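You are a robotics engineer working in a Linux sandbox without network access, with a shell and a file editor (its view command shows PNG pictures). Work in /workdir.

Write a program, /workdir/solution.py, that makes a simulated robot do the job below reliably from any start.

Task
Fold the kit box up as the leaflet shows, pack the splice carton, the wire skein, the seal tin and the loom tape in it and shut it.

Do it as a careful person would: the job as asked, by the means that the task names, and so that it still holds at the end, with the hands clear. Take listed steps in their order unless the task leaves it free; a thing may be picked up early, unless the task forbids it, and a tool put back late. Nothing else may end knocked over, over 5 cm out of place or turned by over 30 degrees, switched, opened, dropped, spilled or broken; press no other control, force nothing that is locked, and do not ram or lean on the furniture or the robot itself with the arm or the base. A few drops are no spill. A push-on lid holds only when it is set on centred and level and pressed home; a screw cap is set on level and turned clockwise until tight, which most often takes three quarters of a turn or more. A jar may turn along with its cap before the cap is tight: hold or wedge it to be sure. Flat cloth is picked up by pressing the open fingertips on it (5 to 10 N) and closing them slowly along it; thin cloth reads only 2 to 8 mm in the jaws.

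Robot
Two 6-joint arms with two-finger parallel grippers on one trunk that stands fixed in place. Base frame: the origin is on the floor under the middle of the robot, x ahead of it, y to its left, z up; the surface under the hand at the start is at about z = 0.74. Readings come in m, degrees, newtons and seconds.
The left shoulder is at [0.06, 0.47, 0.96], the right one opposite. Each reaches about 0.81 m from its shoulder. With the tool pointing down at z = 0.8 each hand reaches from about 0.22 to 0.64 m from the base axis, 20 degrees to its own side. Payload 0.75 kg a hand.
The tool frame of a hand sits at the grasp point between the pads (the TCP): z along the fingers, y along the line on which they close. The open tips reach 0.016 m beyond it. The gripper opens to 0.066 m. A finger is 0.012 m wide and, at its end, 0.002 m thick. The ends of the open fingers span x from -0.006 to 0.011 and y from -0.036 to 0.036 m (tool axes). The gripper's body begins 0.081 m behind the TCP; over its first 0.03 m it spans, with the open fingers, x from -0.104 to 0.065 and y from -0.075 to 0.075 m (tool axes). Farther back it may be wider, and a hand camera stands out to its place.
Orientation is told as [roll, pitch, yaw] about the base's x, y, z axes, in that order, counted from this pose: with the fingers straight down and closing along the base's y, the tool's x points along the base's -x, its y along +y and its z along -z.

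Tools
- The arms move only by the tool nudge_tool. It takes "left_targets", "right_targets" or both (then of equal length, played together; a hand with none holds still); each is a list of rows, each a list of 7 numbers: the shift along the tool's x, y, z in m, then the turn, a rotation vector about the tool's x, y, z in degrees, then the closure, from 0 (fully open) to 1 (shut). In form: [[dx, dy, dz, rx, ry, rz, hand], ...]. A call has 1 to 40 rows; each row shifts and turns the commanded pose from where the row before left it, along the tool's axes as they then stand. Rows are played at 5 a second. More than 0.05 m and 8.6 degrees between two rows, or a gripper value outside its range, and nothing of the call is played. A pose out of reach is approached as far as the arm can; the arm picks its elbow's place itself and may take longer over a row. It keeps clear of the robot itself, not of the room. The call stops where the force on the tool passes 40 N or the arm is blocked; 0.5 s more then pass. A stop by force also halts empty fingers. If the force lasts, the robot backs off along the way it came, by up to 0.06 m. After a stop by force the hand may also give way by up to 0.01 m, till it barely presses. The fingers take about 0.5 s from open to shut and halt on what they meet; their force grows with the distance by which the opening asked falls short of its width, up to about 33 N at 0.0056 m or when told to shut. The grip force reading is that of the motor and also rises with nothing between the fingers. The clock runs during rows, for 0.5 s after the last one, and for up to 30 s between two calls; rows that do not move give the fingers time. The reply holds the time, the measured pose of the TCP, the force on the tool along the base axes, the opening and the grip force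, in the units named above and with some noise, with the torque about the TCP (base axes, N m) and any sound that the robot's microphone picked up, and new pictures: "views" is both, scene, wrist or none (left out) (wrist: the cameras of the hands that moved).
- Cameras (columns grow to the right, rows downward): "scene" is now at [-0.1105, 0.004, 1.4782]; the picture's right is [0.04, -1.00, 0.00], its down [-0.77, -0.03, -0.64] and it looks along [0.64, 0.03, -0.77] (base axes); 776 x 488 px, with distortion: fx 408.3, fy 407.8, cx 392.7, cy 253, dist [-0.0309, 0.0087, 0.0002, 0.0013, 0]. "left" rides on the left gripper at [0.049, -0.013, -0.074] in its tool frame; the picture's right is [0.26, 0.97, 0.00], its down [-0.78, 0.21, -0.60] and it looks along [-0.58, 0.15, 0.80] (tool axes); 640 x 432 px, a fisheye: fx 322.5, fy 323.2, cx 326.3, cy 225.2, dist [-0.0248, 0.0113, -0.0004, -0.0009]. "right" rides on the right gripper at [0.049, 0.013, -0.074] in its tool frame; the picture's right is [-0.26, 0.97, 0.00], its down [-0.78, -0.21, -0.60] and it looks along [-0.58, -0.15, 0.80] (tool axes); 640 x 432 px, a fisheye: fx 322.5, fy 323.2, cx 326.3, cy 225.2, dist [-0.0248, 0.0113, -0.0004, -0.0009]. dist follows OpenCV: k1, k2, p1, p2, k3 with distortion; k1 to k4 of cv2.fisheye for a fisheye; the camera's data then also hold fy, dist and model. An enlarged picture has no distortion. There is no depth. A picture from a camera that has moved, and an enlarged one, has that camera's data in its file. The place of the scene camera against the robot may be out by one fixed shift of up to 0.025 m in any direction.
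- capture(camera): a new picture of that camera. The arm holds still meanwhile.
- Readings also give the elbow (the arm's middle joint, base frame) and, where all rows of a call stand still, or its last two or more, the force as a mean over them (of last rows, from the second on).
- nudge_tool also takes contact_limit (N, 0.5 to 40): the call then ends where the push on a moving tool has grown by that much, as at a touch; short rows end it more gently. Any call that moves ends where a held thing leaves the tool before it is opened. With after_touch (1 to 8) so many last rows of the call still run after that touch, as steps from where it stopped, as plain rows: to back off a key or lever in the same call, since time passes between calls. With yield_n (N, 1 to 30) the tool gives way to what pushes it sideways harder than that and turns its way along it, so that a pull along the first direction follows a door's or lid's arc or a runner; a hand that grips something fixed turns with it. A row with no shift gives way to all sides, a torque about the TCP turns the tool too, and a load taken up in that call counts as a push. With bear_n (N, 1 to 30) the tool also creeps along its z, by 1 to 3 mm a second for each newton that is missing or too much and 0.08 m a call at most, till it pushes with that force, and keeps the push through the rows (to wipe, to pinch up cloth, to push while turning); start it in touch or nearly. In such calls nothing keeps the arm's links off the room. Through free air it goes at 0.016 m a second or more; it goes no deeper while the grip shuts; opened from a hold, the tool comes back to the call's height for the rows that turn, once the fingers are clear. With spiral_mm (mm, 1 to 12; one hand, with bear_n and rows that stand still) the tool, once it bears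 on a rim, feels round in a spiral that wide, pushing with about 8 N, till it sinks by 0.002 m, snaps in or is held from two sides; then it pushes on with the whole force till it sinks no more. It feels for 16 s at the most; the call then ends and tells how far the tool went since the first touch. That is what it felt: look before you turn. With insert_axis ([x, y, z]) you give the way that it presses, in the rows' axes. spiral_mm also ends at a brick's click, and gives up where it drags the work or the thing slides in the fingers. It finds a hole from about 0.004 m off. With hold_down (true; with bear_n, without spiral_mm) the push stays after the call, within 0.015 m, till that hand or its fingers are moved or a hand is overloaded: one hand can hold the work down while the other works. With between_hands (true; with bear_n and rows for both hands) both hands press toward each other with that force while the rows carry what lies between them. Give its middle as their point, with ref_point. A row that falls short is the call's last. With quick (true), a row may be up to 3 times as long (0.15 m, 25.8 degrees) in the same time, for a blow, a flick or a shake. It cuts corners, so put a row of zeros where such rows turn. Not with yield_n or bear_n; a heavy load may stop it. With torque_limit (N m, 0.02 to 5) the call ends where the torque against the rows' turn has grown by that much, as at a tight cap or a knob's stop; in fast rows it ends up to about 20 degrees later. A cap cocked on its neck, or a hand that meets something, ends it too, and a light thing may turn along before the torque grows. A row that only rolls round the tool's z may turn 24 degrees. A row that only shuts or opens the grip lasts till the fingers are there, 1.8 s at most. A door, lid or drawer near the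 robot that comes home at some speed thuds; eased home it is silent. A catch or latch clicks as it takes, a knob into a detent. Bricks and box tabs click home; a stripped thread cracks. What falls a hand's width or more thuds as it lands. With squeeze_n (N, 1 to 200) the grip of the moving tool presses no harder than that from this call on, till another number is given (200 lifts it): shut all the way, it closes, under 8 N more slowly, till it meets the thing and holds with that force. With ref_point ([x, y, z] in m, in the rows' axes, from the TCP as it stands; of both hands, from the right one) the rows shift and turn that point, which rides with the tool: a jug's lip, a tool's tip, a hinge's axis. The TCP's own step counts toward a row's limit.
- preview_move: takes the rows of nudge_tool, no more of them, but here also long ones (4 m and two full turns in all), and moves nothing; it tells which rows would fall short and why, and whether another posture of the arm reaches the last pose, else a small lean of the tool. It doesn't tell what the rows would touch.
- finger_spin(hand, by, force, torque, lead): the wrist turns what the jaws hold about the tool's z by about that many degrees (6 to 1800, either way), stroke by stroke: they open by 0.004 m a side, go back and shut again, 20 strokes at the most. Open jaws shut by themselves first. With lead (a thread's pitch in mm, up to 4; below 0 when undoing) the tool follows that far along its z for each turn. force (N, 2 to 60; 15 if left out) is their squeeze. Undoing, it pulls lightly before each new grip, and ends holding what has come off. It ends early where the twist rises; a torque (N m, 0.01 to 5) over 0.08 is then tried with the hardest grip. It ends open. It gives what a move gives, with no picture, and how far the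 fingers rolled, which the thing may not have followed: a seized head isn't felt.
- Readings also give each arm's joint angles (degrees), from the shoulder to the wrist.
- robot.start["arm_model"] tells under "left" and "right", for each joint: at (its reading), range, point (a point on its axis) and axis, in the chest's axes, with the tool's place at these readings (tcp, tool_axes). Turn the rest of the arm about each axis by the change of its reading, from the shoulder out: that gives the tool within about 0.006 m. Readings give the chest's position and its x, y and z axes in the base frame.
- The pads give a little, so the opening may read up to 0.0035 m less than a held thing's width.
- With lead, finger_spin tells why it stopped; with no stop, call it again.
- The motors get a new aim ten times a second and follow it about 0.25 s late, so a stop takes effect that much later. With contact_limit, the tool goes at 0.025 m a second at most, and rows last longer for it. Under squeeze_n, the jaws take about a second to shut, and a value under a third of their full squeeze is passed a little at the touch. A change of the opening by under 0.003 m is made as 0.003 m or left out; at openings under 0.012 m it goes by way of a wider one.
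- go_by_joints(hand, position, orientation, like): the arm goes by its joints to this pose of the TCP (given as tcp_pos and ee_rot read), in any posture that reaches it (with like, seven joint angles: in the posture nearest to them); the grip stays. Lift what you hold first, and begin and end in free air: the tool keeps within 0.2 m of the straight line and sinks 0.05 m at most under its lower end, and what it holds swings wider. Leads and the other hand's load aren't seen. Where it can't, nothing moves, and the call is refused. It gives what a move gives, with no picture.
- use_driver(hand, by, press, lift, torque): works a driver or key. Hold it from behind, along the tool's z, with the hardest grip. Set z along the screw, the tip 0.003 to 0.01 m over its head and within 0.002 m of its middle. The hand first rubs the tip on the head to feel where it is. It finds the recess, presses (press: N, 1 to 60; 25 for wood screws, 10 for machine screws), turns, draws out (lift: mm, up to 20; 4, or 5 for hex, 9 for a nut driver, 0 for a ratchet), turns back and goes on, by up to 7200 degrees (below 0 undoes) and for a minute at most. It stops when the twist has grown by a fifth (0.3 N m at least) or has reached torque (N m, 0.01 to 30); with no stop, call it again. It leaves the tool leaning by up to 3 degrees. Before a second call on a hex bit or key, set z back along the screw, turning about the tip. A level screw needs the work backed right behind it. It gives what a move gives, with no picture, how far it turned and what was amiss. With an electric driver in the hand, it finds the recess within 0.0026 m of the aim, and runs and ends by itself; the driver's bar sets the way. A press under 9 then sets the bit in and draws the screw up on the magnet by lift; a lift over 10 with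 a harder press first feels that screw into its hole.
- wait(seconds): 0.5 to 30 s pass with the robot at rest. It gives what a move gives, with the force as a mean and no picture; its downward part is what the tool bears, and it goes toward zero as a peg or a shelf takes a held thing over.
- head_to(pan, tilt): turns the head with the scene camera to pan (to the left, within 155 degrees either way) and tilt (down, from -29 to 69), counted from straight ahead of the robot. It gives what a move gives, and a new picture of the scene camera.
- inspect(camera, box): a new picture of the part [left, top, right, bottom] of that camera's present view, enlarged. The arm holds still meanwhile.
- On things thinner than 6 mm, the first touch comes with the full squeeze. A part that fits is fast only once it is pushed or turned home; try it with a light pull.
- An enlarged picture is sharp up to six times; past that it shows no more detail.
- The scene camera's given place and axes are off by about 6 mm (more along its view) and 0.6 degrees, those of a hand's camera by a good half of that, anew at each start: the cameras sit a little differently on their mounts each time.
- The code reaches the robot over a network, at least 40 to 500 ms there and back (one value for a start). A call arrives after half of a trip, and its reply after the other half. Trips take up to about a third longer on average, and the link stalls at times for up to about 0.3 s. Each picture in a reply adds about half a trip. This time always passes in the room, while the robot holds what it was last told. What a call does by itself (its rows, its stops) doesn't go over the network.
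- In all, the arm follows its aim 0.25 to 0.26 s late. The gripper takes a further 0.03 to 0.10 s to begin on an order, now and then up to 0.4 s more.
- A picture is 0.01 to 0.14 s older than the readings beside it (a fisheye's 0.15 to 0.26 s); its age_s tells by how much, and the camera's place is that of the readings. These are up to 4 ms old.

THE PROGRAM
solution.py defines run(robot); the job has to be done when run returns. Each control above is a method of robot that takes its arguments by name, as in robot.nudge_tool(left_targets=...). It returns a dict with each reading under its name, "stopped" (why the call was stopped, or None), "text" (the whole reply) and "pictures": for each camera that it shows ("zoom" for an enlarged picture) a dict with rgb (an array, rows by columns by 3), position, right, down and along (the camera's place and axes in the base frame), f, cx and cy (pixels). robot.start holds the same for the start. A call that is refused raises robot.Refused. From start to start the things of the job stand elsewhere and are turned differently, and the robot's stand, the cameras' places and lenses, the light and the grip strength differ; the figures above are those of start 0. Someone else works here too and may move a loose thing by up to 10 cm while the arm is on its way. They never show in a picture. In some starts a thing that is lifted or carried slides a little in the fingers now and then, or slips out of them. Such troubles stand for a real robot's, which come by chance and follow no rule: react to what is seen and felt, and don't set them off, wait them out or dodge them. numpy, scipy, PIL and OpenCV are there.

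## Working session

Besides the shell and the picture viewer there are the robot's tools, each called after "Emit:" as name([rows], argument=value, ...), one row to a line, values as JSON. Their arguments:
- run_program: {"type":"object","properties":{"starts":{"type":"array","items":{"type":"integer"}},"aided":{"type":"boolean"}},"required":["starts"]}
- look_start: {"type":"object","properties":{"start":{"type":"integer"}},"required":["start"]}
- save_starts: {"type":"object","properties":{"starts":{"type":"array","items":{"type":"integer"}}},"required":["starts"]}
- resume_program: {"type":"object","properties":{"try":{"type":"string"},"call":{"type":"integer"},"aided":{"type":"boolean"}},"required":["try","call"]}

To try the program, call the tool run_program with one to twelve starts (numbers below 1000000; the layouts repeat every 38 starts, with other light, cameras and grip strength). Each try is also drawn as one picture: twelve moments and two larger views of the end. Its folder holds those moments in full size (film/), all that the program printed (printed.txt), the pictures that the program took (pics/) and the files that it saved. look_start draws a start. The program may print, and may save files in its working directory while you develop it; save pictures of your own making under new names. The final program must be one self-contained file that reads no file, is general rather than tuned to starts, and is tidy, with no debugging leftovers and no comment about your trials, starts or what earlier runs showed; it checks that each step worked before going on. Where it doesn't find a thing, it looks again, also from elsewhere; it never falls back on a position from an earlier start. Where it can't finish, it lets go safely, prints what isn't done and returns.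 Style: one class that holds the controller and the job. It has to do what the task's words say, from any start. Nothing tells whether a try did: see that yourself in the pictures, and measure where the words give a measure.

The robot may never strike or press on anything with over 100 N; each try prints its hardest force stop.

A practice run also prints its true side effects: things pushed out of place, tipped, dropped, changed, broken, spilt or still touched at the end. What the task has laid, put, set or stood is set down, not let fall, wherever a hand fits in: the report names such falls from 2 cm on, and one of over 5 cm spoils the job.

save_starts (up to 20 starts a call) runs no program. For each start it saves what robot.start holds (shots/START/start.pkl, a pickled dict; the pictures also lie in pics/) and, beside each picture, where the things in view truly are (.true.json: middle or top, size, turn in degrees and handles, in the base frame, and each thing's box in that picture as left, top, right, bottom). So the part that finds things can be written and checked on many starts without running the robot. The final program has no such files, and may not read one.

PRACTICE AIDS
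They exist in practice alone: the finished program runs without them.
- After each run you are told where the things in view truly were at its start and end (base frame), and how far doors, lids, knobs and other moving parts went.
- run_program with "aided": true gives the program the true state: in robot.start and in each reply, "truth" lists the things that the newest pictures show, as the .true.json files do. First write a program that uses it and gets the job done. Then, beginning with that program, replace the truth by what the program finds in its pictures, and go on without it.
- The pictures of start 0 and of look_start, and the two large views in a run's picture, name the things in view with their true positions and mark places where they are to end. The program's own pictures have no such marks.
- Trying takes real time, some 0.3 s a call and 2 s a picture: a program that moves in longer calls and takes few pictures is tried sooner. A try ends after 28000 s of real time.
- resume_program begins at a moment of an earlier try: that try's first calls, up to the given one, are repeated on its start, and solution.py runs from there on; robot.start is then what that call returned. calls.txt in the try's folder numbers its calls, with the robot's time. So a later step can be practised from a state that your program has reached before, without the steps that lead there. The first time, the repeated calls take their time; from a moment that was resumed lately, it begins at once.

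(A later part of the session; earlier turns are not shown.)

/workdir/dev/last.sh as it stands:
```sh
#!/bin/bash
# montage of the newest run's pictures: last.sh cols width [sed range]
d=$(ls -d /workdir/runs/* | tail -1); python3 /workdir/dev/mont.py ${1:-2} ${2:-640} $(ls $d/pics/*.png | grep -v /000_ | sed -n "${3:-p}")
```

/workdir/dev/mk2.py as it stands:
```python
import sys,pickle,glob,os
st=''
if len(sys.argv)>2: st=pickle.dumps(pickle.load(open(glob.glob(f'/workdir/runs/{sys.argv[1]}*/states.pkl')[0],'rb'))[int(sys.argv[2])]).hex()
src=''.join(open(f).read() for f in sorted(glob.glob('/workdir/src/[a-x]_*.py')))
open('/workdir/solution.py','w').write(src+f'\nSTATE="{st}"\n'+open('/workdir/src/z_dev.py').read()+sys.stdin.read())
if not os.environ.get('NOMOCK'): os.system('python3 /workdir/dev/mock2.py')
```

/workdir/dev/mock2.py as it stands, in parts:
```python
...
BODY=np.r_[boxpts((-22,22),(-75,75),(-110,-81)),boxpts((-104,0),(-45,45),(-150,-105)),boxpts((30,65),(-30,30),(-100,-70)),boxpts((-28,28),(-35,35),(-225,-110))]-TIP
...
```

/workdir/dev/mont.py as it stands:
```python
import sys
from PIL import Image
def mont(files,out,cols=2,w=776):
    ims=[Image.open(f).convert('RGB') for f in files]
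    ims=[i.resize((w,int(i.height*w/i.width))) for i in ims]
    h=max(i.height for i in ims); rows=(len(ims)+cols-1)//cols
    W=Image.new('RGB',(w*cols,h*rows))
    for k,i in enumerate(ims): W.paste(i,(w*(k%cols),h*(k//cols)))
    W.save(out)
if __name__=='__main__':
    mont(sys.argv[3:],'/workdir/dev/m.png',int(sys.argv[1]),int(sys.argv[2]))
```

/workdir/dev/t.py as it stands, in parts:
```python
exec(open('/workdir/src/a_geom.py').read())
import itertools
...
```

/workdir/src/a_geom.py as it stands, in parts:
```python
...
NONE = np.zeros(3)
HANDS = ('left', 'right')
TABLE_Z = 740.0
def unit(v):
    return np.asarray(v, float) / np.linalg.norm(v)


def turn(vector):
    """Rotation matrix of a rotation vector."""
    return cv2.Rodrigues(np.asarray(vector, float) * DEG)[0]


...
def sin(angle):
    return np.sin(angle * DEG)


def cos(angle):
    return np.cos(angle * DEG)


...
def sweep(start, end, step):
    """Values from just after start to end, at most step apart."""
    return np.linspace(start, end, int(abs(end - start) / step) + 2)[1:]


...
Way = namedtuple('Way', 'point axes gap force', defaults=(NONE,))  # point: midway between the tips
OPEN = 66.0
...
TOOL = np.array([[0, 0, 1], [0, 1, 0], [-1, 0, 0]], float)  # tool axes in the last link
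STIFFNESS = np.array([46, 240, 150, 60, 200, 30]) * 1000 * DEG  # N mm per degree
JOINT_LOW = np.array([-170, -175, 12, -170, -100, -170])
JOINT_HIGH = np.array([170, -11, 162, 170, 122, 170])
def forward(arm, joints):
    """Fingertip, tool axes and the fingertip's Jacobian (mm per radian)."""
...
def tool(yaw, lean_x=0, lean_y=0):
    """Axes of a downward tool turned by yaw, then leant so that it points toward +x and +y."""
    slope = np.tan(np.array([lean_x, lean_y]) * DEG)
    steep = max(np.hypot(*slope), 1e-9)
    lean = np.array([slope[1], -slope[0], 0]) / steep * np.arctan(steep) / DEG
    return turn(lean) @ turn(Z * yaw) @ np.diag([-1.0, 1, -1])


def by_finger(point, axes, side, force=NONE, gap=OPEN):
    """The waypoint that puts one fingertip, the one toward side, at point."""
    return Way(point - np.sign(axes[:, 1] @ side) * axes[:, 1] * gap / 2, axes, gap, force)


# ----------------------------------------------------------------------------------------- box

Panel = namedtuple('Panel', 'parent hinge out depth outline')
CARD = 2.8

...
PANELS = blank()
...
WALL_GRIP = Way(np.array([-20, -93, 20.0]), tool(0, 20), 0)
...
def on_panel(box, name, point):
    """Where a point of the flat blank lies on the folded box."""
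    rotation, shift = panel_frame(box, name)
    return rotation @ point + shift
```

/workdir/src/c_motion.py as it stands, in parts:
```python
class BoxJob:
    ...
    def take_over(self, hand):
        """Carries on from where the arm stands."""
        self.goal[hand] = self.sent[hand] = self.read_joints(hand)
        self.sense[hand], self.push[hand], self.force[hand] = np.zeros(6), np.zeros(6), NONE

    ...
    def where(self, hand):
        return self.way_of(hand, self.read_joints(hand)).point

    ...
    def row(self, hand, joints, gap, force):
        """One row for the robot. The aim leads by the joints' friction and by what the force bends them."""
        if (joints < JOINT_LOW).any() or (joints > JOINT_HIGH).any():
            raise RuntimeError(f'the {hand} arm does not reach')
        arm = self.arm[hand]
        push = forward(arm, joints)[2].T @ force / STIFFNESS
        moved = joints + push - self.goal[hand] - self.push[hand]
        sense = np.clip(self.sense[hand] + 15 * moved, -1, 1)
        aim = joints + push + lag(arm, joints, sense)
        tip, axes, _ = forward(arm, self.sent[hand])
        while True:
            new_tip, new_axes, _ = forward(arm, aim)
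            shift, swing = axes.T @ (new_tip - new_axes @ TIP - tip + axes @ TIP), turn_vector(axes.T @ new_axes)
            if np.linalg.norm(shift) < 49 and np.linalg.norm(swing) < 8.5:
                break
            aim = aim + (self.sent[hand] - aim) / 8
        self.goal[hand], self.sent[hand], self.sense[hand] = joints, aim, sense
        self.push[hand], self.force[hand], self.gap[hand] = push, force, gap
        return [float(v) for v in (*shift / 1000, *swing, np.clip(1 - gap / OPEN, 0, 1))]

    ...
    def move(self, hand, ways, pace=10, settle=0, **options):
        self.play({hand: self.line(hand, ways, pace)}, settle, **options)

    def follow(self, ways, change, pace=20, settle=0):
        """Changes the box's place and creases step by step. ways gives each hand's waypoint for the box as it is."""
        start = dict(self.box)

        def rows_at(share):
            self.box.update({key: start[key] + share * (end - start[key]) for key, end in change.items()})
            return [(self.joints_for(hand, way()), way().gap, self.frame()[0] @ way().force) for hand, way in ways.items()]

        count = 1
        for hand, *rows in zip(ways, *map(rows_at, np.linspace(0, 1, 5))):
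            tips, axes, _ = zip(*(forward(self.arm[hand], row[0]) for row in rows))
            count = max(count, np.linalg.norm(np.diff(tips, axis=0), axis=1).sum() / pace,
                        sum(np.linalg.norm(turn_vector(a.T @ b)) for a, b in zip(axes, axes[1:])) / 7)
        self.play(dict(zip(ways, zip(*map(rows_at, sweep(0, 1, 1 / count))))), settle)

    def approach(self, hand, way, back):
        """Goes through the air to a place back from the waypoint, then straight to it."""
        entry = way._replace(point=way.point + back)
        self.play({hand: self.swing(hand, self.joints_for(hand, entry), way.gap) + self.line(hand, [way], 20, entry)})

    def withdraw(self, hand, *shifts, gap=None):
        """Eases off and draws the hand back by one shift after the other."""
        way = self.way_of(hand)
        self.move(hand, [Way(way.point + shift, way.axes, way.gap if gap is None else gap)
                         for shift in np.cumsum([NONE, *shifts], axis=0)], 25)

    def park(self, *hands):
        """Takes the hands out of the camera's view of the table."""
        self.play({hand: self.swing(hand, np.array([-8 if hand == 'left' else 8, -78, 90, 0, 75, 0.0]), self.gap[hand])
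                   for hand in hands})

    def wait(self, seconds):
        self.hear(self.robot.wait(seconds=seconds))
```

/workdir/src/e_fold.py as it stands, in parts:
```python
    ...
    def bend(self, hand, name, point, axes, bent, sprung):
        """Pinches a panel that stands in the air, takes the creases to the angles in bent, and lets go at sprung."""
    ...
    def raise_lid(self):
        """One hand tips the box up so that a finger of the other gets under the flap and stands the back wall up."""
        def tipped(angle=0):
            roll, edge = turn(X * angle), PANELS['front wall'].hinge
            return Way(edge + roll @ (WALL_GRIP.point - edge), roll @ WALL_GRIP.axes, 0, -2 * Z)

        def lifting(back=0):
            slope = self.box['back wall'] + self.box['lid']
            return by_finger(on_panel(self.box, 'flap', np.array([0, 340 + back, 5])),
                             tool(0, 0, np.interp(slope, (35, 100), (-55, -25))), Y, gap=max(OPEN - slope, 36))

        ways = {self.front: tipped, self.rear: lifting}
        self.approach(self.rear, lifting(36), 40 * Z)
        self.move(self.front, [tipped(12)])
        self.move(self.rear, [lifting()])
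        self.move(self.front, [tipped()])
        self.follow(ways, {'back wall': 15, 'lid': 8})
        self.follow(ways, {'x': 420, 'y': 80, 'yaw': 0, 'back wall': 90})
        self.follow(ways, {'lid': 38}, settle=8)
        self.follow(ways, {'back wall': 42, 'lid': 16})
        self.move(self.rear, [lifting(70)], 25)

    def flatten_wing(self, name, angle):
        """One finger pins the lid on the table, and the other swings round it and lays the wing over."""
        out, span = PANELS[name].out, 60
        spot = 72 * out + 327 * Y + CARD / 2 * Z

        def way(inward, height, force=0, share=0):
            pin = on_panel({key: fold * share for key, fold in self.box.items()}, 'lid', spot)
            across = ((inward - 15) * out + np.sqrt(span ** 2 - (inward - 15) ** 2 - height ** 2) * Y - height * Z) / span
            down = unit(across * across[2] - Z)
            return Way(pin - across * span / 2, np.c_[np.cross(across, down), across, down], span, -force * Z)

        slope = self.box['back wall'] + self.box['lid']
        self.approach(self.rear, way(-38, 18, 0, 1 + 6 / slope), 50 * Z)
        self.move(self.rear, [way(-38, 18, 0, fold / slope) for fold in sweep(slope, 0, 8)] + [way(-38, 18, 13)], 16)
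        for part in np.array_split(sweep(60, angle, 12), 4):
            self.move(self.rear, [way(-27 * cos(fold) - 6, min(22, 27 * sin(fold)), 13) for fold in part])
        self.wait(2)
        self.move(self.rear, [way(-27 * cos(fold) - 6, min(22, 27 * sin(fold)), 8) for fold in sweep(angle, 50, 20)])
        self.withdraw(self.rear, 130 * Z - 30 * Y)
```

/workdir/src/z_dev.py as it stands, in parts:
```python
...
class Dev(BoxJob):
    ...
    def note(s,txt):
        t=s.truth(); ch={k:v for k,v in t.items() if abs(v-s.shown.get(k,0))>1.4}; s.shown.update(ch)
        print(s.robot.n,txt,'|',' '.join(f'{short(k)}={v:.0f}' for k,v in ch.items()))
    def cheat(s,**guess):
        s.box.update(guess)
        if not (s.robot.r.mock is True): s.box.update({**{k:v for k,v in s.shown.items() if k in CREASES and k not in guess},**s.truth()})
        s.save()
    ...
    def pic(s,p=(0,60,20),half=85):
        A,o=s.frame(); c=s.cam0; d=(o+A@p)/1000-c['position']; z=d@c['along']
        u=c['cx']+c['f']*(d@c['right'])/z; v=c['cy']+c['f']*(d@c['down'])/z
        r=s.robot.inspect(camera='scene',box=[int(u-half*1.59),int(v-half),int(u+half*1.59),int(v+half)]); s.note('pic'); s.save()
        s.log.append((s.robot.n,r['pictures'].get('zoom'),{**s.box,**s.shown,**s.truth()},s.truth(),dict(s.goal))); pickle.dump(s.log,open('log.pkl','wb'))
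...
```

Emit:
resume_program(try="runs/075_start23", call=181, aided=true)

```text
start 23: the program crashed; ended at 463 s after 23 calls; force stops 1, the hardest at 74 N; side effects: rk box front is still touched; rk box inner is still touched; picture: runs/076_start23/film.png
truly, at the start (base frame, m): kit box middle [0.432, -0.057, 0.741], turned -1.0 degrees; splice carton middle [0.453, -0.357, 0.75], turned 33.0 degrees; kit box inside top [0.432, -0.056, 0.743], turned -1.0 degrees; wire skein middle [0.481, 0.477, 0.749], turned 26.0 degrees; seal tin middle [0.55, -0.429, 0.749], turned 114.0 degrees; loom tape middle [0.636, -0.446, 0.749], turned 163.0 degrees; kit box left back ear middle [0.319, 0.066, 0.741], turned to 0.0 degrees (shut 90.0, open 0.0); kit box back wall middle [0.435, 0.063, 0.741], turned to -0.0 degrees (shut 90.0, open 0.0); kit box left side middle [0.316, -0.054, 0.741], turned to 0.0 degrees (shut 90.0, open 0.0); kit box inner wall middle [0.427, -0.232, 0.741], turned to 0.0 degrees (shut 90.0, open 0.0); kit box left lid wing middle [0.332, 0.185, 0.741], turned to 0.0 degrees (shut 90.0, open 0.0); kit box wall top middle [0.428, -0.206, 0.741], turned to -0.0 degrees (shut 90.0, open 0.0); kit box lid middle [0.438, 0.179, 0.741], turned to 0.0 degrees (shut 90.0, open 0.0); kit box left front ear middle [0.313, -0.177, 0.741], turned to -0.0 degrees (shut 90.0, open 0.0); kit box front wall middle [0.429, -0.178, 0.741], turned to -0.0 degrees (shut 90.0, open 0.0); kit box right back ear middle [0.55, 0.06, 0.741], turned to 0.0 degrees (shut 90.0, open 0.0)
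truly, at the end (base frame, m): kit box middle [0.431, 0.075, 0.742], turned -2.0 degrees; splice carton middle [0.453, -0.357, 0.75], turned 33.0 degrees; kit box inside top [0.431, 0.076, 0.743], turned -2.0 degrees; wire skein middle [0.481, 0.477, 0.749], turned 26.0 degrees; seal tin middle [0.55, -0.429, 0.749], turned 114.0 degrees; loom tape middle [0.636, -0.446, 0.749], turned 163.0 degrees; kit box inner wall middle [0.427, -0.016, 0.766], turned to 90.6 degrees (shut 90.0, open 0.0); kit box front wall middle [0.427, -0.022, 0.766], turned to 89.5 degrees (shut 90.0, open 0.0); kit box wall top middle [0.427, -0.019, 0.79], turned to 90.0 degrees (shut 90.0, open 0.0); kit box left front ear middle [0.365, -0.016, 0.766], turned to 89.6 degrees (shut 90.0, open 0.0); kit box lid flap middle [0.445, 0.421, 0.756], turned to 0.0 degrees (shut 90.0, open 0.0); kit box right front ear middle [0.49, -0.021, 0.766], turned to 89.6 degrees (shut 90.0, open 0.0); kit box left side middle [0.339, 0.078, 0.766], turned to 89.2 degrees (shut 90.0, open 0.0); kit box right side middle [0.523, 0.071, 0.766], turned to 89.2 degrees (shut 90.0, open 0.0); kit box lid middle [0.441, 0.311, 0.748], turned to 3.4 degrees (shut 90.0, open 0.0); kit box right lid wing middle [0.527, 0.309, 0.767], turned to 91.0 degrees (shut 90.0, open 0.0)
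truly, parts that move: kit box left back ear turns from 90 (shut) to 0 (open) degrees: 0 at the start, 0 to 94.7 on the way, 94.6 at the end; kit box back wall turns from 90 (shut) to 0 (open) degrees: -0 at the start, -0 to 0.3 on the way, 0.3 at the end; kit box left side turns from 90 (shut) to 0 (open) degrees: 0 at the start, 0 to 89.3 on the way, 89.2 at the end; kit box inner wall turns from 90 (shut) to 0 (open) degrees: 0 at the start, 0 to 90.6 on the way, 90.6 at the end; kit box left lid wing turns from 90 (shut) to 0 (open) degrees: 0 at the start, 0 to 97.8 on the way, 44.2 at the end; kit box wall top turns from 90 (shut) to 0 (open) degrees: -0 at the start, -0 to 90 on the way, 90 at the end; kit box lid turns from 90 (shut) to 0 (open) degrees: 0 at the start, 0 to 14 on the way, 3.4 at the end; kit box left front ear turns from 90 (shut) to 0 (open) degrees: -0 at the start, -0 to 89.7 on the way, 89.6 at the end
183 pic | 
185 flatte l 96,312,12 e-3,-4,0 F7,-1,17 g58.3 | fWi=52 LI=-0
186 flatte l 86,311,14 e4,10,1 F4,5,17 g59.2 | fWi=80 X=424
187 flatte l 79,308,14 e4,9,0 F4,3,18 g58.3 | fWi=101
188 flatte l 75,305,10 e4,7,1 F7,2,17 g59.6 | fWi=126
189 flatte l 72,304,5 e3,6,0 F1,3,19 g59.6 | fWi=162
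191 flatte l 91,312,14 e0,6,1 F2,4,9 g59.6 | fWi=91
194 flatte l -100,312,12 e-2,-4,0 F0,-2,21 g58.9 | nWi=52
195 flatte l -87,302,12 e-5,1,-2 F-1,5,9 g59.6 | X=434 Y=71 YA=-3
196 flatte l -80,300,12 e-5,0,-2 F-1,5,12 g59.2 | X=438 Y=69 YA=-5
197 flatte l -76,298,8 e-5,0,-2 F-4,5,13 g58.9 | nWi=36 X=442 Y=66 YA=-7
198 flatte l -74,297,2 e-5,0,-3 F-2,3,16 g58.5 | nWi=25 X=445
200 flatte l -94,307,11 e-3,0,-2 F-3,3,10 g59.6 | nWi=44 LI=3 X=435 Y=72 YA=-4
203 pic | bW=0
204 approa l -13,390,63 e0,0,0 F0,-1,7 g49.9 !!['stops so far: 1, the hardest at 74 N', 'stopped in row 15 (left hand): the force on the tool passed its limit at 74 N (the readings are from after the stop); the commanded pose is now the measured one'] | X=431 Y=75
Traceback (most recent call last):
  File "solution.py", line 622, in run
    j.bend(B,'flap',np.array([-20,346,0]),turn(X*-90)@tool(0),{'back wall':20,'lid':8,'flap':100},{'back wall':20,'lid':8,'flap':54}); j.cheat(); j.note('flap')
    ~~~~~~^^^^^^^^^^^^^^^^^^^^^^^^^^^^^^^^^^^^^^^^^^^^^^^^^^^^^^^^^^^^^^^^^^^^^^^^^^^^^^^^^^^^^^^^^^^^^^^^^^^^^^^^^^^^^^^^^^^^^^^^^^^
  File "solution.py", line 413, in bend
    self.approach(hand, grip(50), -clear * grip().axes[:, 2])
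    ~~~~~~~~~~~~~^^^^^^^^^^^^^^^^^^^^^^^^^^^^^^^^^^^^^^^^^^^^
  File "solution.py", line 323, in approach
    self.play({hand: self.swing(hand, self.joints_for(hand, entry), way.gap) + self.line(hand, [way], 20, entry)})
    ~~~~~~~~~^^^^^^^^^^^^^^^^^^^^^^^^^^^^^^^^^^^^^^^^^^^^^^^^^^^^^^^^^^^^^^^^^^^^^^^^^^^^^^^^^^^^^^^^^^^^^^^^^^^^^
  File "solution.py", line 593, in play
    try: super().play(paths,settle,**kw)
         ~~~~~~~~~~~~^^^^^^^^^^^^^^^^^^^
  File "solution.py", line 294, in play
    raise RuntimeError(f'a move was cut short ({stopped})')
RuntimeError: a move was cut short (stopped in row 15 (left hand): the force on the tool passed its limit at 74 N (the readings are from after the stop); the commanded pose is now the measured one)
```

```bash
cd /workdir; python3 - <<'E'
s=open('src/e_fold.py').read()
i=s.index("    def flatten_wing(self")
s=s[:i]+'''    def flatten_wing(self, name, angle):
        """One finger pins the lid on the table, and the other swings round it and lays the wing over."""
        out = PANELS[name].out

        def way(inward, height, force=0, share=0, pinned=18):
            spot = (PANELS[name].hinge @ out - pinned) * out + 327 * Y + CARD / 2 * Z
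            pin = on_panel({key: fold * share for key, fold in self.box.items()}, 'lid', spot)
            aside = (pinned - inward) * out + height * Z
            return astride(pin + aside - np.sqrt(OPEN ** 2 - aside @ aside) * Y, pin, -force * Z)

        def laying(fold, force):
            return way(-27 * cos(fold) - 6, min(22, 27 * sin(fold)), force)

        slope = self.box['back wall'] + self.box['lid']
        self.approach(self.rear, way(-53, 16, 0, 1 + 6 / slope, 9), 50 * Z)
        self.move(self.rear, [way(-53, 16, 0, fold / slope, 9) for fold in sweep(slope, 0, 8)] + [way(-38, 18, 2)], 16)
        for part in np.array_split(sweep(50, angle, 12), 3):
            self.move(self.rear, [laying(fold, 13) for fold in part])
        self.wait(2)
        self.move(self.rear, [laying(fold, 8) for fold in sweep(angle, 50, 20)])
        self.withdraw(self.rear, 100 * Z - 20 * Y)

    def lower_lid(self):
        """One hand backs the front wall. The other swings the lid over and ends astride its crease."""
        def pushing(back=0):
            slope = self.box['back wall'] + self.box['lid']
            far, lean = (np.interp(slope, (75, 100, 120, 140, 160, 180), values)
                         for values in ((170, 120, 62, 56, 59, 63), (55, 55, 55, 48, 32, 13)))
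            point = on_panel(self.box, 'lid', PANELS['lid'].hinge + far * Y - (CARD / 2 + back) * Z)
            return by_finger(point, tool(0, 0, -lean), -Y)

        self.approach(self.front, Way(-100 * Y + 25 * Z, tool(0, 0, 45), 0), 40 * Z - 40 * Y)
        self.approach(self.rear, pushing(15), 90 * Y + 20 * Z)
        for change in ({'back wall': 75, 'lid': 18}, {'back wall': 90, 'lid': 30}, {'lid': 50}, {'lid': 70}):
            self.follow({self.rear: pushing}, change, 14)
        return pushing

    def tuck_flap(self, pushing):
        def effort():
            return np.clip((self.box['flap'] - rest) / 10, 0, 4) * Y

        def tucking(back=0):
            point = on_panel(self.box, 'flap', PANELS['flap'].hinge + 22 * Y - 3 * Z)
            return Way(point - back * Y, tool(0, 0, 50), 0, effort() * (back == 0))

        def backing():
            return pushing()._replace(force=-effort() - 2 * Z)

        rest, ways = self.box['flap'], {self.rear: backing, self.front: tucking}
        self.withdraw(self.front, -30 * Y + 20 * Z)
        self.move(self.front, [tucking(35), tucking()])
        self.follow(ways, {'flap': 115}, 3, settle=2)
        self.follow(ways, {'flap': 110, 'lid': 81}, 5, settle=1)
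        self.withdraw(self.front, -30 * Y + 10 * Z)
        self.follow({self.rear: pushing}, {'flap': 90, 'lid': 88}, 5, settle=1)
'''
open('src/e_fold.py','w').write(s)
s=open('src/a_geom.py').read()
s=s.replace('''

# ----------------------------------------------------------------------------------------- box
''','''

def astride(first, second, force=NONE):
    """The waypoint that puts the fingertips at two points, from as high as can be."""
    across = unit(second - first)
    down = unit(across * across[2] - Z)
    return Way((first + second) / 2, np.c_[np.cross(across, down), across, down], np.linalg.norm(second - first), force)


# ----------------------------------------------------------------------------------------- box
''').replace('''STIFFNESS =''','''BODY = np.array([[x, s * y, z] for s in (-1, 1)              # corners of the gripper's body, from the tips
                 for x, y, z in ((20, 75, -97), (-24, 75, -97), (63, 30, -86), (-106, 45, -121))])
STIFFNESS =''')
open('src/a_geom.py','w').write(s)
s=open('src/c_motion.py').read()
s=s.replace('''        if (joints < JOINT_LOW).any() or (joints > JOINT_HIGH).any():
            raise RuntimeError(f'the {hand} arm does not reach')
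        arm = self.arm[hand]
        push = forward(arm, joints)[2].T @ force / STIFFNESS
''','''        arm = self.arm[hand]
        tip, axes, jacobian = forward(arm, joints + self.offset[hand])
        if (joints < JOINT_LOW).any() or (joints > JOINT_HIGH).any() or (tip + BODY @ axes.T)[:, 2].min() < TABLE_Z + 8:
            for each in HANDS:
                self.take_over(each)
            raise RuntimeError(f'the {hand} arm does not reach')
        push = jacobian.T @ force / STIFFNESS
''')
open('src/c_motion.py','w').write(s)
E
cat > dev/cur.py <<'E'
def run(robot):
    j=Dev(robot,23); F,B=j.front,j.rear
    j.park(B); j.pic((0,130,90),110); j.cheat(**{'back wall':1,'lid':4})
    j.flatten_wing('near wing',176); j.park(B); j.pic((0,130,60),110); j.cheat(**{'back wall':0,'lid':3,'near wing':95})
    j.verbose=False
    j.raise_lid(); j.park(B); j.pic((0,130,60),110); j.cheat()
    j.bend(B,'flap',np.array([-20,346,0]),turn(X*-90)@tool(0),{'back wall':35,'lid':12,'flap':100},{'back wall':40,'lid':14,'flap':54}); j.cheat(); j.note('flap')
    j.follow({F:lambda:WALL_GRIP},dict(x=420,y=0,yaw=0)); j.withdraw(F,NONE,NONE,70*Z,gap=40)
    j.park(B,F); j.pic((0,130,60),110); j.cheat(); j.verbose=True
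    p=j.lower_lid(); j.pic((0,0,50),60)
    j.tuck_flap(p); j.pic((0,0,50),60)
    j.withdraw(B,10*Y+10*Z,80*Z); j.park(B); j.pic((0,0,50),60)
    w=Way(np.array([0,-76,51.]),tool(90),50); j.approach(F,w._replace(point=w.point+30*Z),60*Z)
    for f in (4,10): j.move(F,[w._replace(force=-f*Z)],settle=3)
    j.withdraw(F,90*Z); j.park(F); j.pic((0,0,50),60); j.wait(10);  j.pic((0,0,50),60)
E
python3 dev/mk2.py 076 192 < dev/cur.py
```

```text
mock okWARN 211 ['raise_lid', 'follow'] {'box': 2} near wing [array([ 60., -28.,  57., -25.,  55.,  73.]), array([-44., -49.,  58., -18.,  63., -35.])]
```

```bash
cd /workdir; ls runs | tail -3; tail -15 solution.py | cut -c1-200
```

```text
074_start23
075_start23
076_start23
def run(robot):
    j=Dev(robot,23); F,B=j.front,j.rear
    j.park(B); j.pic((0,130,90),110); j.cheat(**{'back wall':1,'lid':4})
    j.flatten_wing('near wing',176); j.park(B); j.pic((0,130,60),110); j.cheat(**{'back wall':0,'lid':3,'near wing':95})
    j.verbose=False
    j.raise_lid(); j.park(B); j.pic((0,130,60),110); j.cheat()
    j.bend(B,'flap',np.array([-20,346,0]),turn(X*-90)@tool(0),{'back wall':35,'lid':12,'flap':100},{'back wall':40,'lid':14,'flap':54}); j.cheat(); j.note('flap')
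    j.follow({F:lambda:WALL_GRIP},dict(x=420,y=0,yaw=0)); j.withdraw(F,NONE,NONE,70*Z,gap=40)
    j.park(B,F); j.pic((0,130,60),110); j.cheat(); j.verbose=True
    p=j.lower_lid(); j.pic((0,0,50),60)
    j.tuck_flap(p); j.pic((0,0,50),60)
    j.withdraw(B,10*Y+10*Z,80*Z); j.park(B); j.pic((0,0,50),60)
    w=Way(np.array([0,-76,51.]),tool(90),50); j.approach(F,w._replace(point=w.point+30*Z),60*Z)
    for f in (4,10): j.move(F,[w._replace(force=-f*Z)],settle=3)
    j.withdraw(F,90*Z); j.park(F); j.pic((0,0,50),60); j.wait(10);  j.pic((0,0,50),60)
```

```bash
cd /workdir; sed -i "s/self.follow(ways, {'lid': 38}, settle=8)/self.follow(ways, {'lid': 30}, settle=8)/" src/e_fold.py; python3 dev/mk2.py 076 192 < dev/cur.py
```

```text
mock ok
```

Emit:
resume_program(try="runs/076_start23", call=192, aided=true)

```text
start 23: the program crashed; ended at 480 s after 23 calls; force stops 0; side effects: rk box front is still touched; rk box inner is still touched; picture: runs/077_start23/film.png
truly, at the start (base frame, m): kit box middle [0.432, -0.057, 0.741], turned -1.0 degrees; splice carton middle [0.453, -0.357, 0.75], turned 33.0 degrees; kit box inside top [0.432, -0.056, 0.743], turned -1.0 degrees; wire skein middle [0.481, 0.477, 0.749], turned 26.0 degrees; seal tin middle [0.55, -0.429, 0.749], turned 114.0 degrees; loom tape middle [0.636, -0.446, 0.749], turned 163.0 degrees; kit box left back ear middle [0.319, 0.066, 0.741], turned to 0.0 degrees (shut 90.0, open 0.0); kit box back wall middle [0.435, 0.063, 0.741], turned to -0.0 degrees (shut 90.0, open 0.0); kit box left side middle [0.316, -0.054, 0.741], turned to 0.0 degrees (shut 90.0, open 0.0); kit box inner wall middle [0.427, -0.232, 0.741], turned to 0.0 degrees (shut 90.0, open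 0.0); kit box left lid wing middle [0.332, 0.185, 0.741], turned to 0.0 degrees (shut 90.0, open 0.0); kit box wall top middle [0.428, -0.206, 0.741], turned to -0.0 degrees (shut 90.0, open 0.0); kit box lid middle [0.438, 0.179, 0.741], turned to 0.0 degrees (shut 90.0, open 0.0); kit box left front ear middle [0.313, -0.177, 0.741], turned to -0.0 degrees (shut 90.0, open 0.0); kit box front wall middle [0.429, -0.178, 0.741], turned to -0.0 degrees (shut 90.0, open 0.0); kit box right back ear middle [0.55, 0.06, 0.741], turned to 0.0 degrees (shut 90.0, open 0.0)
truly, at the end (base frame, m): kit box middle [0.42, 0.079, 0.742], turned 0.0 degrees; splice carton middle [0.453, -0.357, 0.75], turned 33.0 degrees; kit box inside top [0.42, 0.081, 0.744], turned 0.0 degrees; wire skein middle [0.481, 0.477, 0.749], turned 26.0 degrees; seal tin middle [0.55, -0.429, 0.749], turned 114.0 degrees; loom tape middle [0.636, -0.446, 0.749], turned 163.0 degrees; kit box inner wall middle [0.42, -0.011, 0.767], turned to 90.5 degrees (shut 90.0, open 0.0); kit box front wall middle [0.42, -0.018, 0.767], turned to 89.5 degrees (shut 90.0, open 0.0); kit box wall top middle [0.42, -0.014, 0.791], turned to 90.0 degrees (shut 90.0, open 0.0); kit box left front ear middle [0.357, -0.014, 0.767], turned to 89.6 degrees (shut 90.0, open 0.0); kit box right front ear middle [0.483, -0.015, 0.767], turned to 89.6 degrees (shut 90.0, open 0.0); kit box lid flap middle [0.422, 0.367, 0.902], turned to 0.1 degrees (shut 90.0, open 0.0); kit box left side middle [0.328, 0.079, 0.766], turned to 89.2 degrees (shut 90.0, open 0.0); kit box right side middle [0.512, 0.079, 0.766], turned to 89.2 degrees (shut 90.0, open 0.0); kit box left back ear middle [0.356, 0.17, 0.766], turned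 to 94.6 degrees (shut 90.0, open 0.0); kit box right back ear middle [0.486, 0.172, 0.766], turned to 89.3 degrees (shut 90.0, open 0.0)
truly, parts that move: kit box left back ear turns from 90 (shut) to 0 (open) degrees: 0 at the start, 0 to 94.7 on the way, 94.6 at the end; kit box back wall turns from 90 (shut) to 0 (open) degrees: -0 at the start, -0 to 0.7 on the way, 0.7 at the end; kit box left side turns from 90 (shut) to 0 (open) degrees: 0 at the start, 0 to 89.2 on the way, 89.2 at the end; kit box inner wall turns from 90 (shut) to 0 (open) degrees: 0 at the start, 0 to 90.6 on the way, 90.5 at the end; kit box left lid wing turns from 90 (shut) to 0 (open) degrees: 0 at the start, 0 to 56.6 on the way, 42.2 at the end; kit box wall top turns from 90 (shut) to 0 (open) degrees: -0 at the start, -0 to 90.1 on the way, 90 at the end; kit box lid turns from 90 (shut) to 0 (open) degrees: 0 at the start, 0 to 29.7 on the way, 8.4 at the end; kit box left front ear turns from 90 (shut) to 0 (open) degrees: -0 at the start, -0 to 89.7 on the way, 89.6 at the end
194 pic | bW=0
196 flatte l -102,308,12 e-4,-4,1 F-6,2,11 g65.0 | nWi=52 X=425
197 flatte l -88,299,14 e-8,2,0 F0,2,2 g65.5 | nWi=57 X=431 Y=73 YA=-2
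198 flatte l -78,294,9 e-7,-1,-2 F-2,4,13 g64.8 | nWi=42 X=440 Y=68 YA=-6
199 flatte l -75,293,1 e-7,-1,-3 F-6,4,21 g64.1 | nWi=22 X=445 Y=65 YA=-8
201 flatte l -94,303,11 e-4,0,-2 F-3,2,9 g65.5 | nWi=42 LI=3 X=435 Y=72 YA=-4
204 pic | 
215 pic | X=420 Y=79 YA=-0
Traceback (most recent call last):
  File "solution.py", line 670, in run
    j.bend(B,'flap',np.array([-20,346,0]),turn(X*-90)@tool(0),{'back wall':35,'lid':12,'flap':100},{'back wall':40,'lid':14,'flap':54}); j.cheat(); j.note('flap')
    ~~~~~~^^^^^^^^^^^^^^^^^^^^^^^^^^^^^^^^^^^^^^^^^^^^^^^^^^^^^^^^^^^^^^^^^^^^^^^^^^^^^^^^^^^^^^^^^^^^^^^^^^^^^^^^^^^^^^^^^^^^^^^^^^^^^
  File "solution.py", line 425, in bend
    self.approach(hand, grip(50), -clear * grip().axes[:, 2])
    ~~~~~~~~~~~~~^^^^^^^^^^^^^^^^^^^^^^^^^^^^^^^^^^^^^^^^^^^^
  File "solution.py", line 335, in approach
    self.play({hand: self.swing(hand, self.joints_for(hand, entry), way.gap) + self.line(hand, [way], 20, entry)})
    ~~~~~~~~~^^^^^^^^^^^^^^^^^^^^^^^^^^^^^^^^^^^^^^^^^^^^^^^^^^^^^^^^^^^^^^^^^^^^^^^^^^^^^^^^^^^^^^^^^^^^^^^^^^^^^
  File "solution.py", line 641, in play
    try: super().play(paths,settle,**kw)
         ~~~~~~~~~~~~^^^^^^^^^^^^^^^^^^^
  File "solution.py", line 298, in play
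    hand + '_targets': [self.row(hand, *rows[min(i, len(rows) - 1)]) for i in range(first, last)]
                        ~~~~~~~~^^^^^^^^^^^^^^^^^^^^^^^^^^^^^^^^^^^^
  File "solution.py", line 276, in row
    raise RuntimeError(f'the {hand} arm does not reach')
RuntimeError: the left arm does not reach
```

```bash
cd /workdir; python3 - <<'E'
s=open('src/e_fold.py').read()
a=s.index("        def laying(fold, force):"); b=s.index("    def lower_lid")
s=s[:a]+'''        def laying(fold, force):
            return way(-27 * cos(fold) - 6, min(22, 27 * sin(fold)), force)

        slope = self.box['back wall'] + self.box['lid']
        self.approach(self.rear, way(-53, 16, 0, 1 + 6 / slope, 9), 50 * Z)
        self.move(self.rear, [way(-53, 16, 0, fold / slope, 9) for fold in sweep(slope, 0, 8)], 16)
        self.bear(self.rear, [way(-42, 18, 10), way(-42, 18, 17), way(-30, 20, 17)]
                  + [laying(fold, 17) for fold in sweep(50, angle, 18)])
        self.wait(2)
        self.move(self.rear, [laying(fold, 8) for fold in sweep(angle, 50, 20)])
        self.withdraw(self.rear, 100 * Z - 20 * Y)

'''+s[b:]
open('src/e_fold.py','w').write(s)
s=open('src/c_motion.py').read()
s=s.replace('''    def follow(self''','''    def bear(self, hand, ways):
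        """Goes through waypoints that press down, at the height at which the fingers are found to rest."""
        sunk = 0
        for way in ways:
            self.move(hand, [way._replace(point=way.point + sunk * Z)])
            sunk = np.clip(self.where(hand)[2] - way.point[2], -8, 8)

    def follow(self''')
open('src/c_motion.py','w').write(s)
s=open('dev/cur.py').read()
s=s.replace("j.pic((0,130,60),110)","j.pic((0,50,20),60); j.cheat(); j.pic((0,230,70),65)")
open('dev/cur.py','w').write(s)
E
python3 dev/mk2.py 076 192 < dev/cur.py
```

```text
mock ok
```

Emit:
resume_program(try="runs/076_start23", call=192, aided=true)

```text
start 23: the program ran to its end; ended at 563 s after 68 calls; force stops 0; side effects: none; picture: runs/078_start23/film.png
truly, at the start (base frame, m): kit box middle [0.432, -0.057, 0.741], turned -1.0 degrees; splice carton middle [0.453, -0.357, 0.75], turned 33.0 degrees; kit box inside top [0.432, -0.056, 0.743], turned -1.0 degrees; wire skein middle [0.481, 0.477, 0.749], turned 26.0 degrees; seal tin middle [0.55, -0.429, 0.749], turned 114.0 degrees; loom tape middle [0.636, -0.446, 0.749], turned 163.0 degrees; kit box left back ear middle [0.319, 0.066, 0.741], turned to 0.0 degrees (shut 90.0, open 0.0); kit box back wall middle [0.435, 0.063, 0.741], turned to -0.0 degrees (shut 90.0, open 0.0); kit box left side middle [0.316, -0.054, 0.741], turned to 0.0 degrees (shut 90.0, open 0.0); kit box inner wall middle [0.427, -0.232, 0.741], turned to 0.0 degrees (shut 90.0, open 0.0); kit box left lid wing middle [0.332, 0.185, 0.741], turned to 0.0 degrees (shut 90.0, open 0.0); kit box wall top middle [0.428, -0.206, 0.741], turned to -0.0 degrees (shut 90.0, open 0.0); kit box lid middle [0.438, 0.179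, 0.741], turned to 0.0 degrees (shut 90.0, open 0.0); kit box left front ear middle [0.313, -0.177, 0.741], turned to -0.0 degrees (shut 90.0, open 0.0); kit box front wall middle [0.429, -0.178, 0.741], turned to -0.0 degrees (shut 90.0, open 0.0); kit box right back ear middle [0.55, 0.06, 0.741], turned to 0.0 degrees (shut 90.0, open 0.0)
truly, at the end (base frame, m): kit box middle [0.421, -0.068, 0.741], turned 0.0 degrees; splice carton middle [0.453, -0.357, 0.75], turned 33.0 degrees; kit box inside top [0.421, -0.066, 0.743], turned 0.0 degrees; wire skein middle [0.481, 0.477, 0.749], turned 26.0 degrees; seal tin middle [0.55, -0.429, 0.749], turned 114.0 degrees; loom tape middle [0.636, -0.446, 0.749], turned 163.0 degrees; kit box wall top middle [0.421, -0.161, 0.79], turned to 88.8 degrees (shut 90.0, open 0.0); kit box front wall middle [0.421, -0.165, 0.766], turned to 89.4 degrees (shut 90.0, open 0.0); kit box inner wall middle [0.421, -0.157, 0.766], turned to 90.4 degrees (shut 90.0, open 0.0); kit box left front ear middle [0.358, -0.161, 0.766], turned to 89.6 degrees (shut 90.0, open 0.0); kit box lid flap middle [0.422, 0.06, 0.975], turned to 44.7 degrees (shut 90.0, open 0.0); kit box lid middle [0.422, 0.067, 0.869], turned to 37.9 degrees (shut 90.0, open 0.0); kit box left lid wing middle [0.319, 0.058, 0.873], turned to 30.6 degrees (shut 90.0, open 0.0); kit box right lid wing middle [0.509, 0.048, 0.873], turned to 90.9 degrees (shut 90.0, open 0.0); kit box right side middle [0.513, -0.068, 0.766], turned to 89.1 degrees (shut 90.0, open 0.0); kit box left side middle [0.33, -0.067, 0.766], turned to 89.1 degrees (shut 90.0, open 0.0)
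truly, parts that move: kit box left back ear turns from 90 (shut) to 0 (open) degrees: 0 at the start, 0 to 103.4 on the way, 94.7 at the end; kit box back wall turns from 90 (shut) to 0 (open) degrees: -0 at the start, -0 to 91 on the way, 48.4 at the end; kit box left side turns from 90 (shut) to 0 (open) degrees: 0 at the start, 0 to 89.2 on the way, 89.1 at the end; kit box inner wall turns from 90 (shut) to 0 (open) degrees: 0 at the start, 0 to 90.6 on the way, 90.4 at the end; kit box left lid wing turns from 90 (shut) to 0 (open) degrees: 0 at the start, 0 to 60.6 on the way, 30.6 at the end; kit box wall top turns from 90 (shut) to 0 (open) degrees: -0 at the start, -0 to 90.1 on the way, 88.8 at the end; kit box lid turns from 90 (shut) to 0 (open) degrees: 0 at the start, 0 to 71.2 on the way, 37.9 at the end; kit box left front ear turns from 90 (shut) to 0 (open) degrees: -0 at the start, -0 to 89.7 on the way, 89.6 at the end
194 pic | bW=0
196 flatte l -110,314,11 e0,-5,1 F0,0,7 g65.7 | nWi=52
197 bear l -107,312,12 e-8,-4,0 F-8,1,21 g64.1 | 
198 bear l -107,312,12 e-8,-4,0 F-3,-2,26 g64.3 | 
199 bear l -99,303,13 e-6,-4,0 F-3,1,26 g64.3 | 
200 bear l -95,300,15 e-8,-1,1 F-7,6,24 g65.3 | nWi=58
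201 bear l -95,301,15 e-11,2,0 F-11,11,29 g66.1 | nWi=61 X=426
202 bear l -88,299,12 e-9,2,-3 F-2,4,5 g65.7 | nWi=52 X=433 Y=71 YA=-2
203 bear l -84,298,11 e-8,1,-1 F-6,6,21 g64.6 | X=435
204 bear l -81,297,11 e-8,1,0 F-6,5,22 g64.4 | nWi=50 X=437 Y=69 YA=-4
205 bear l -78,295,8 e-8,0,0 F-6,5,28 g64.4 | nWi=40 X=441 Y=67 YA=-6
206 bear l -76,294,5 e-8,0,0 F-8,5,32 g65.2 | nWi=30 X=444 Y=65
207 bear l -75,294,1 e-7,0,0 F-9,5,32 g64.3 | nWi=22 X=445 YA=-8
209 flatte l -94,303,11 e-4,0,-2 F-4,2,9 g65.3 | nWi=43 LI=3 X=436 Y=71 YA=-4
212 pic | 
213 pic | 
224 pic | bW=33 X=422 Y=78 YA=-0
225 pic | 
230 flap | FL=52 LI=9 X=419
234 pic | wT=89 X=423 Y=-1
235 pic | 
238 lower_ l -2,123,156 e-2,0,2 F-2,2,0 g65.9 | LI=17
239 lower_ l 1,86,80 e1,1,3 F0,2,2 g66.1 | LI=26 bW=90
240 lower_ l 1,77,67 e1,0,5 F-1,1,4 g66.1 | LI=43
241 lower_ l 5,71,61 e5,2,7 F-2,5,6 g66.1 | LI=58 fbE=100 nbE=100 X=428 Y=-3
242 pic | nWi=31
244 tuck_f r 2,-95,104 e2,1,1 F-3,0,1 g0.0 | nWi=29
245 tuck_f l 2,67,62 e2,-3,9 F1,6,6 g65.9 r -3,-74,90 e-3,2,0 F-2,-5,1 g0.0 | FL=88 LI=56 fbE=97 nbE=98 nWi=33 X=424 Y=-9
246 tuck_f l 2,63,58 e2,-4,10 F-2,5,7 g65.7 r -4,-79,55 e-4,4,-1 F0,-3,-1 g0.0 | FL=98 LI=66 fbE=103 nbE=103 YA=-2
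248 tuck_f l -3,58,57 e-3,-8,12 F-6,3,11 g66.1 | FL=46 LI=71 fbE=100 nbE=100 X=418 Y=-15
249 pic | 
252 pic | nbE=95 fbE=89 bW=48 LI=38 X=421 Y=-68 YA=-0
254 run r -1,-79,45 e-1,-3,-6 F1,0,0 g49.7 | 
255 run r -6,-84,33 e-6,-8,-18 F-2,-2,2 g49.7 | 
258 pic | nWi=31
260 pic |
```

```bash
cd /workdir; dev/last.sh 3 520 '2p;4p;8,11p'
```

```text
(no output)
```

View /workdir/dev/m.png

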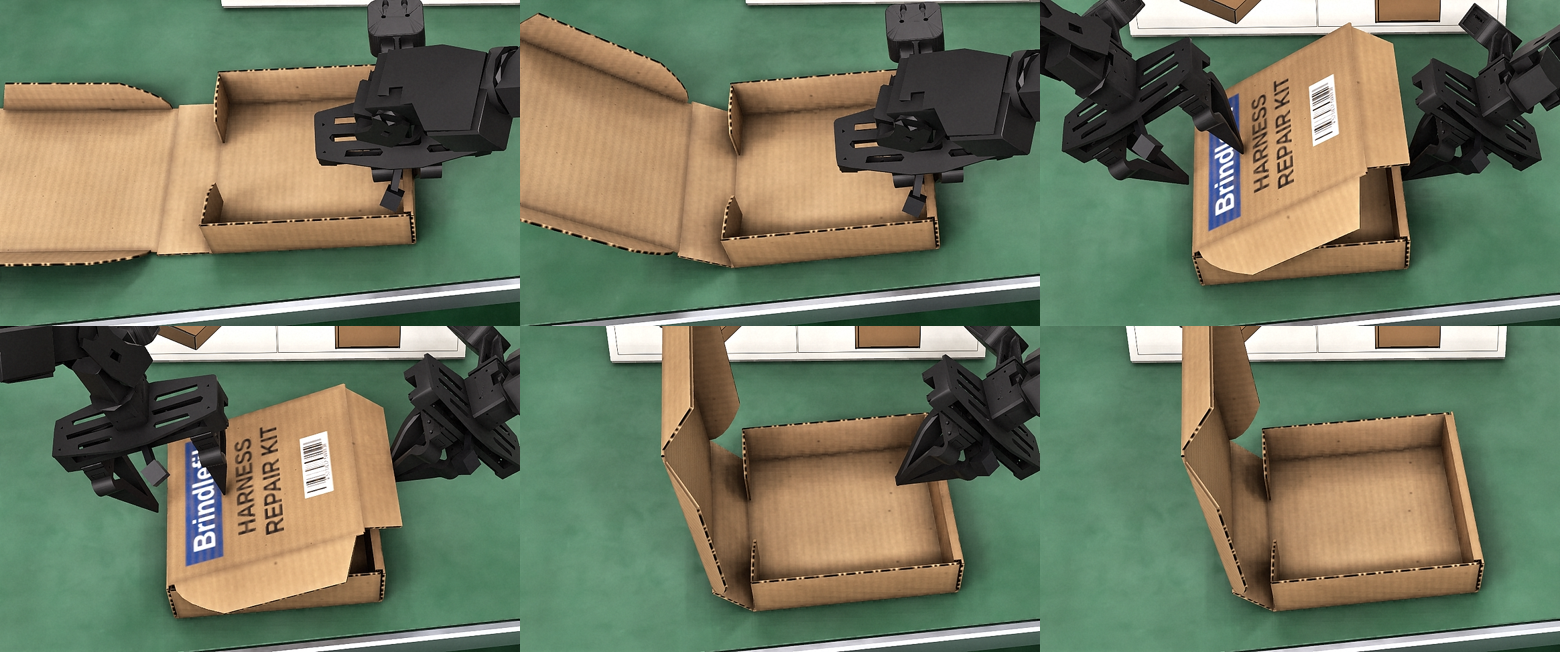

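```bash
cd /workdir; python3 - <<'E'
s=open('src/e_fold.py').read()
s=s.replace("way(-53, 16, 0,","way(-55, 5, 0,").replace("""[way(-42, 18, 10), way(-42, 18, 17), way(-30, 20, 17)]
                  + [laying(fold, 17) for fold in sweep(50, angle, 18)])""","""[way(-44, 4, 8), way(-36, 4, 12), way(-28, 12, 13), way(-20, 19, 13)]
                  + [laying(fold, 13) for fold in sweep(70, angle, 18)])""").replace("min(22, 27","min(24, 27")
open('src/e_fold.py','w').write(s)
s=open('dev/cur.py').read()
s=s.replace("    j.verbose=False\n","    j.verbose=False; assert j.box['near wing']>80\n")
open('dev/cur.py','w').write(s)
E
python3 dev/mk2.py 076 192 < dev/cur.py
```

```text
mock ok
```

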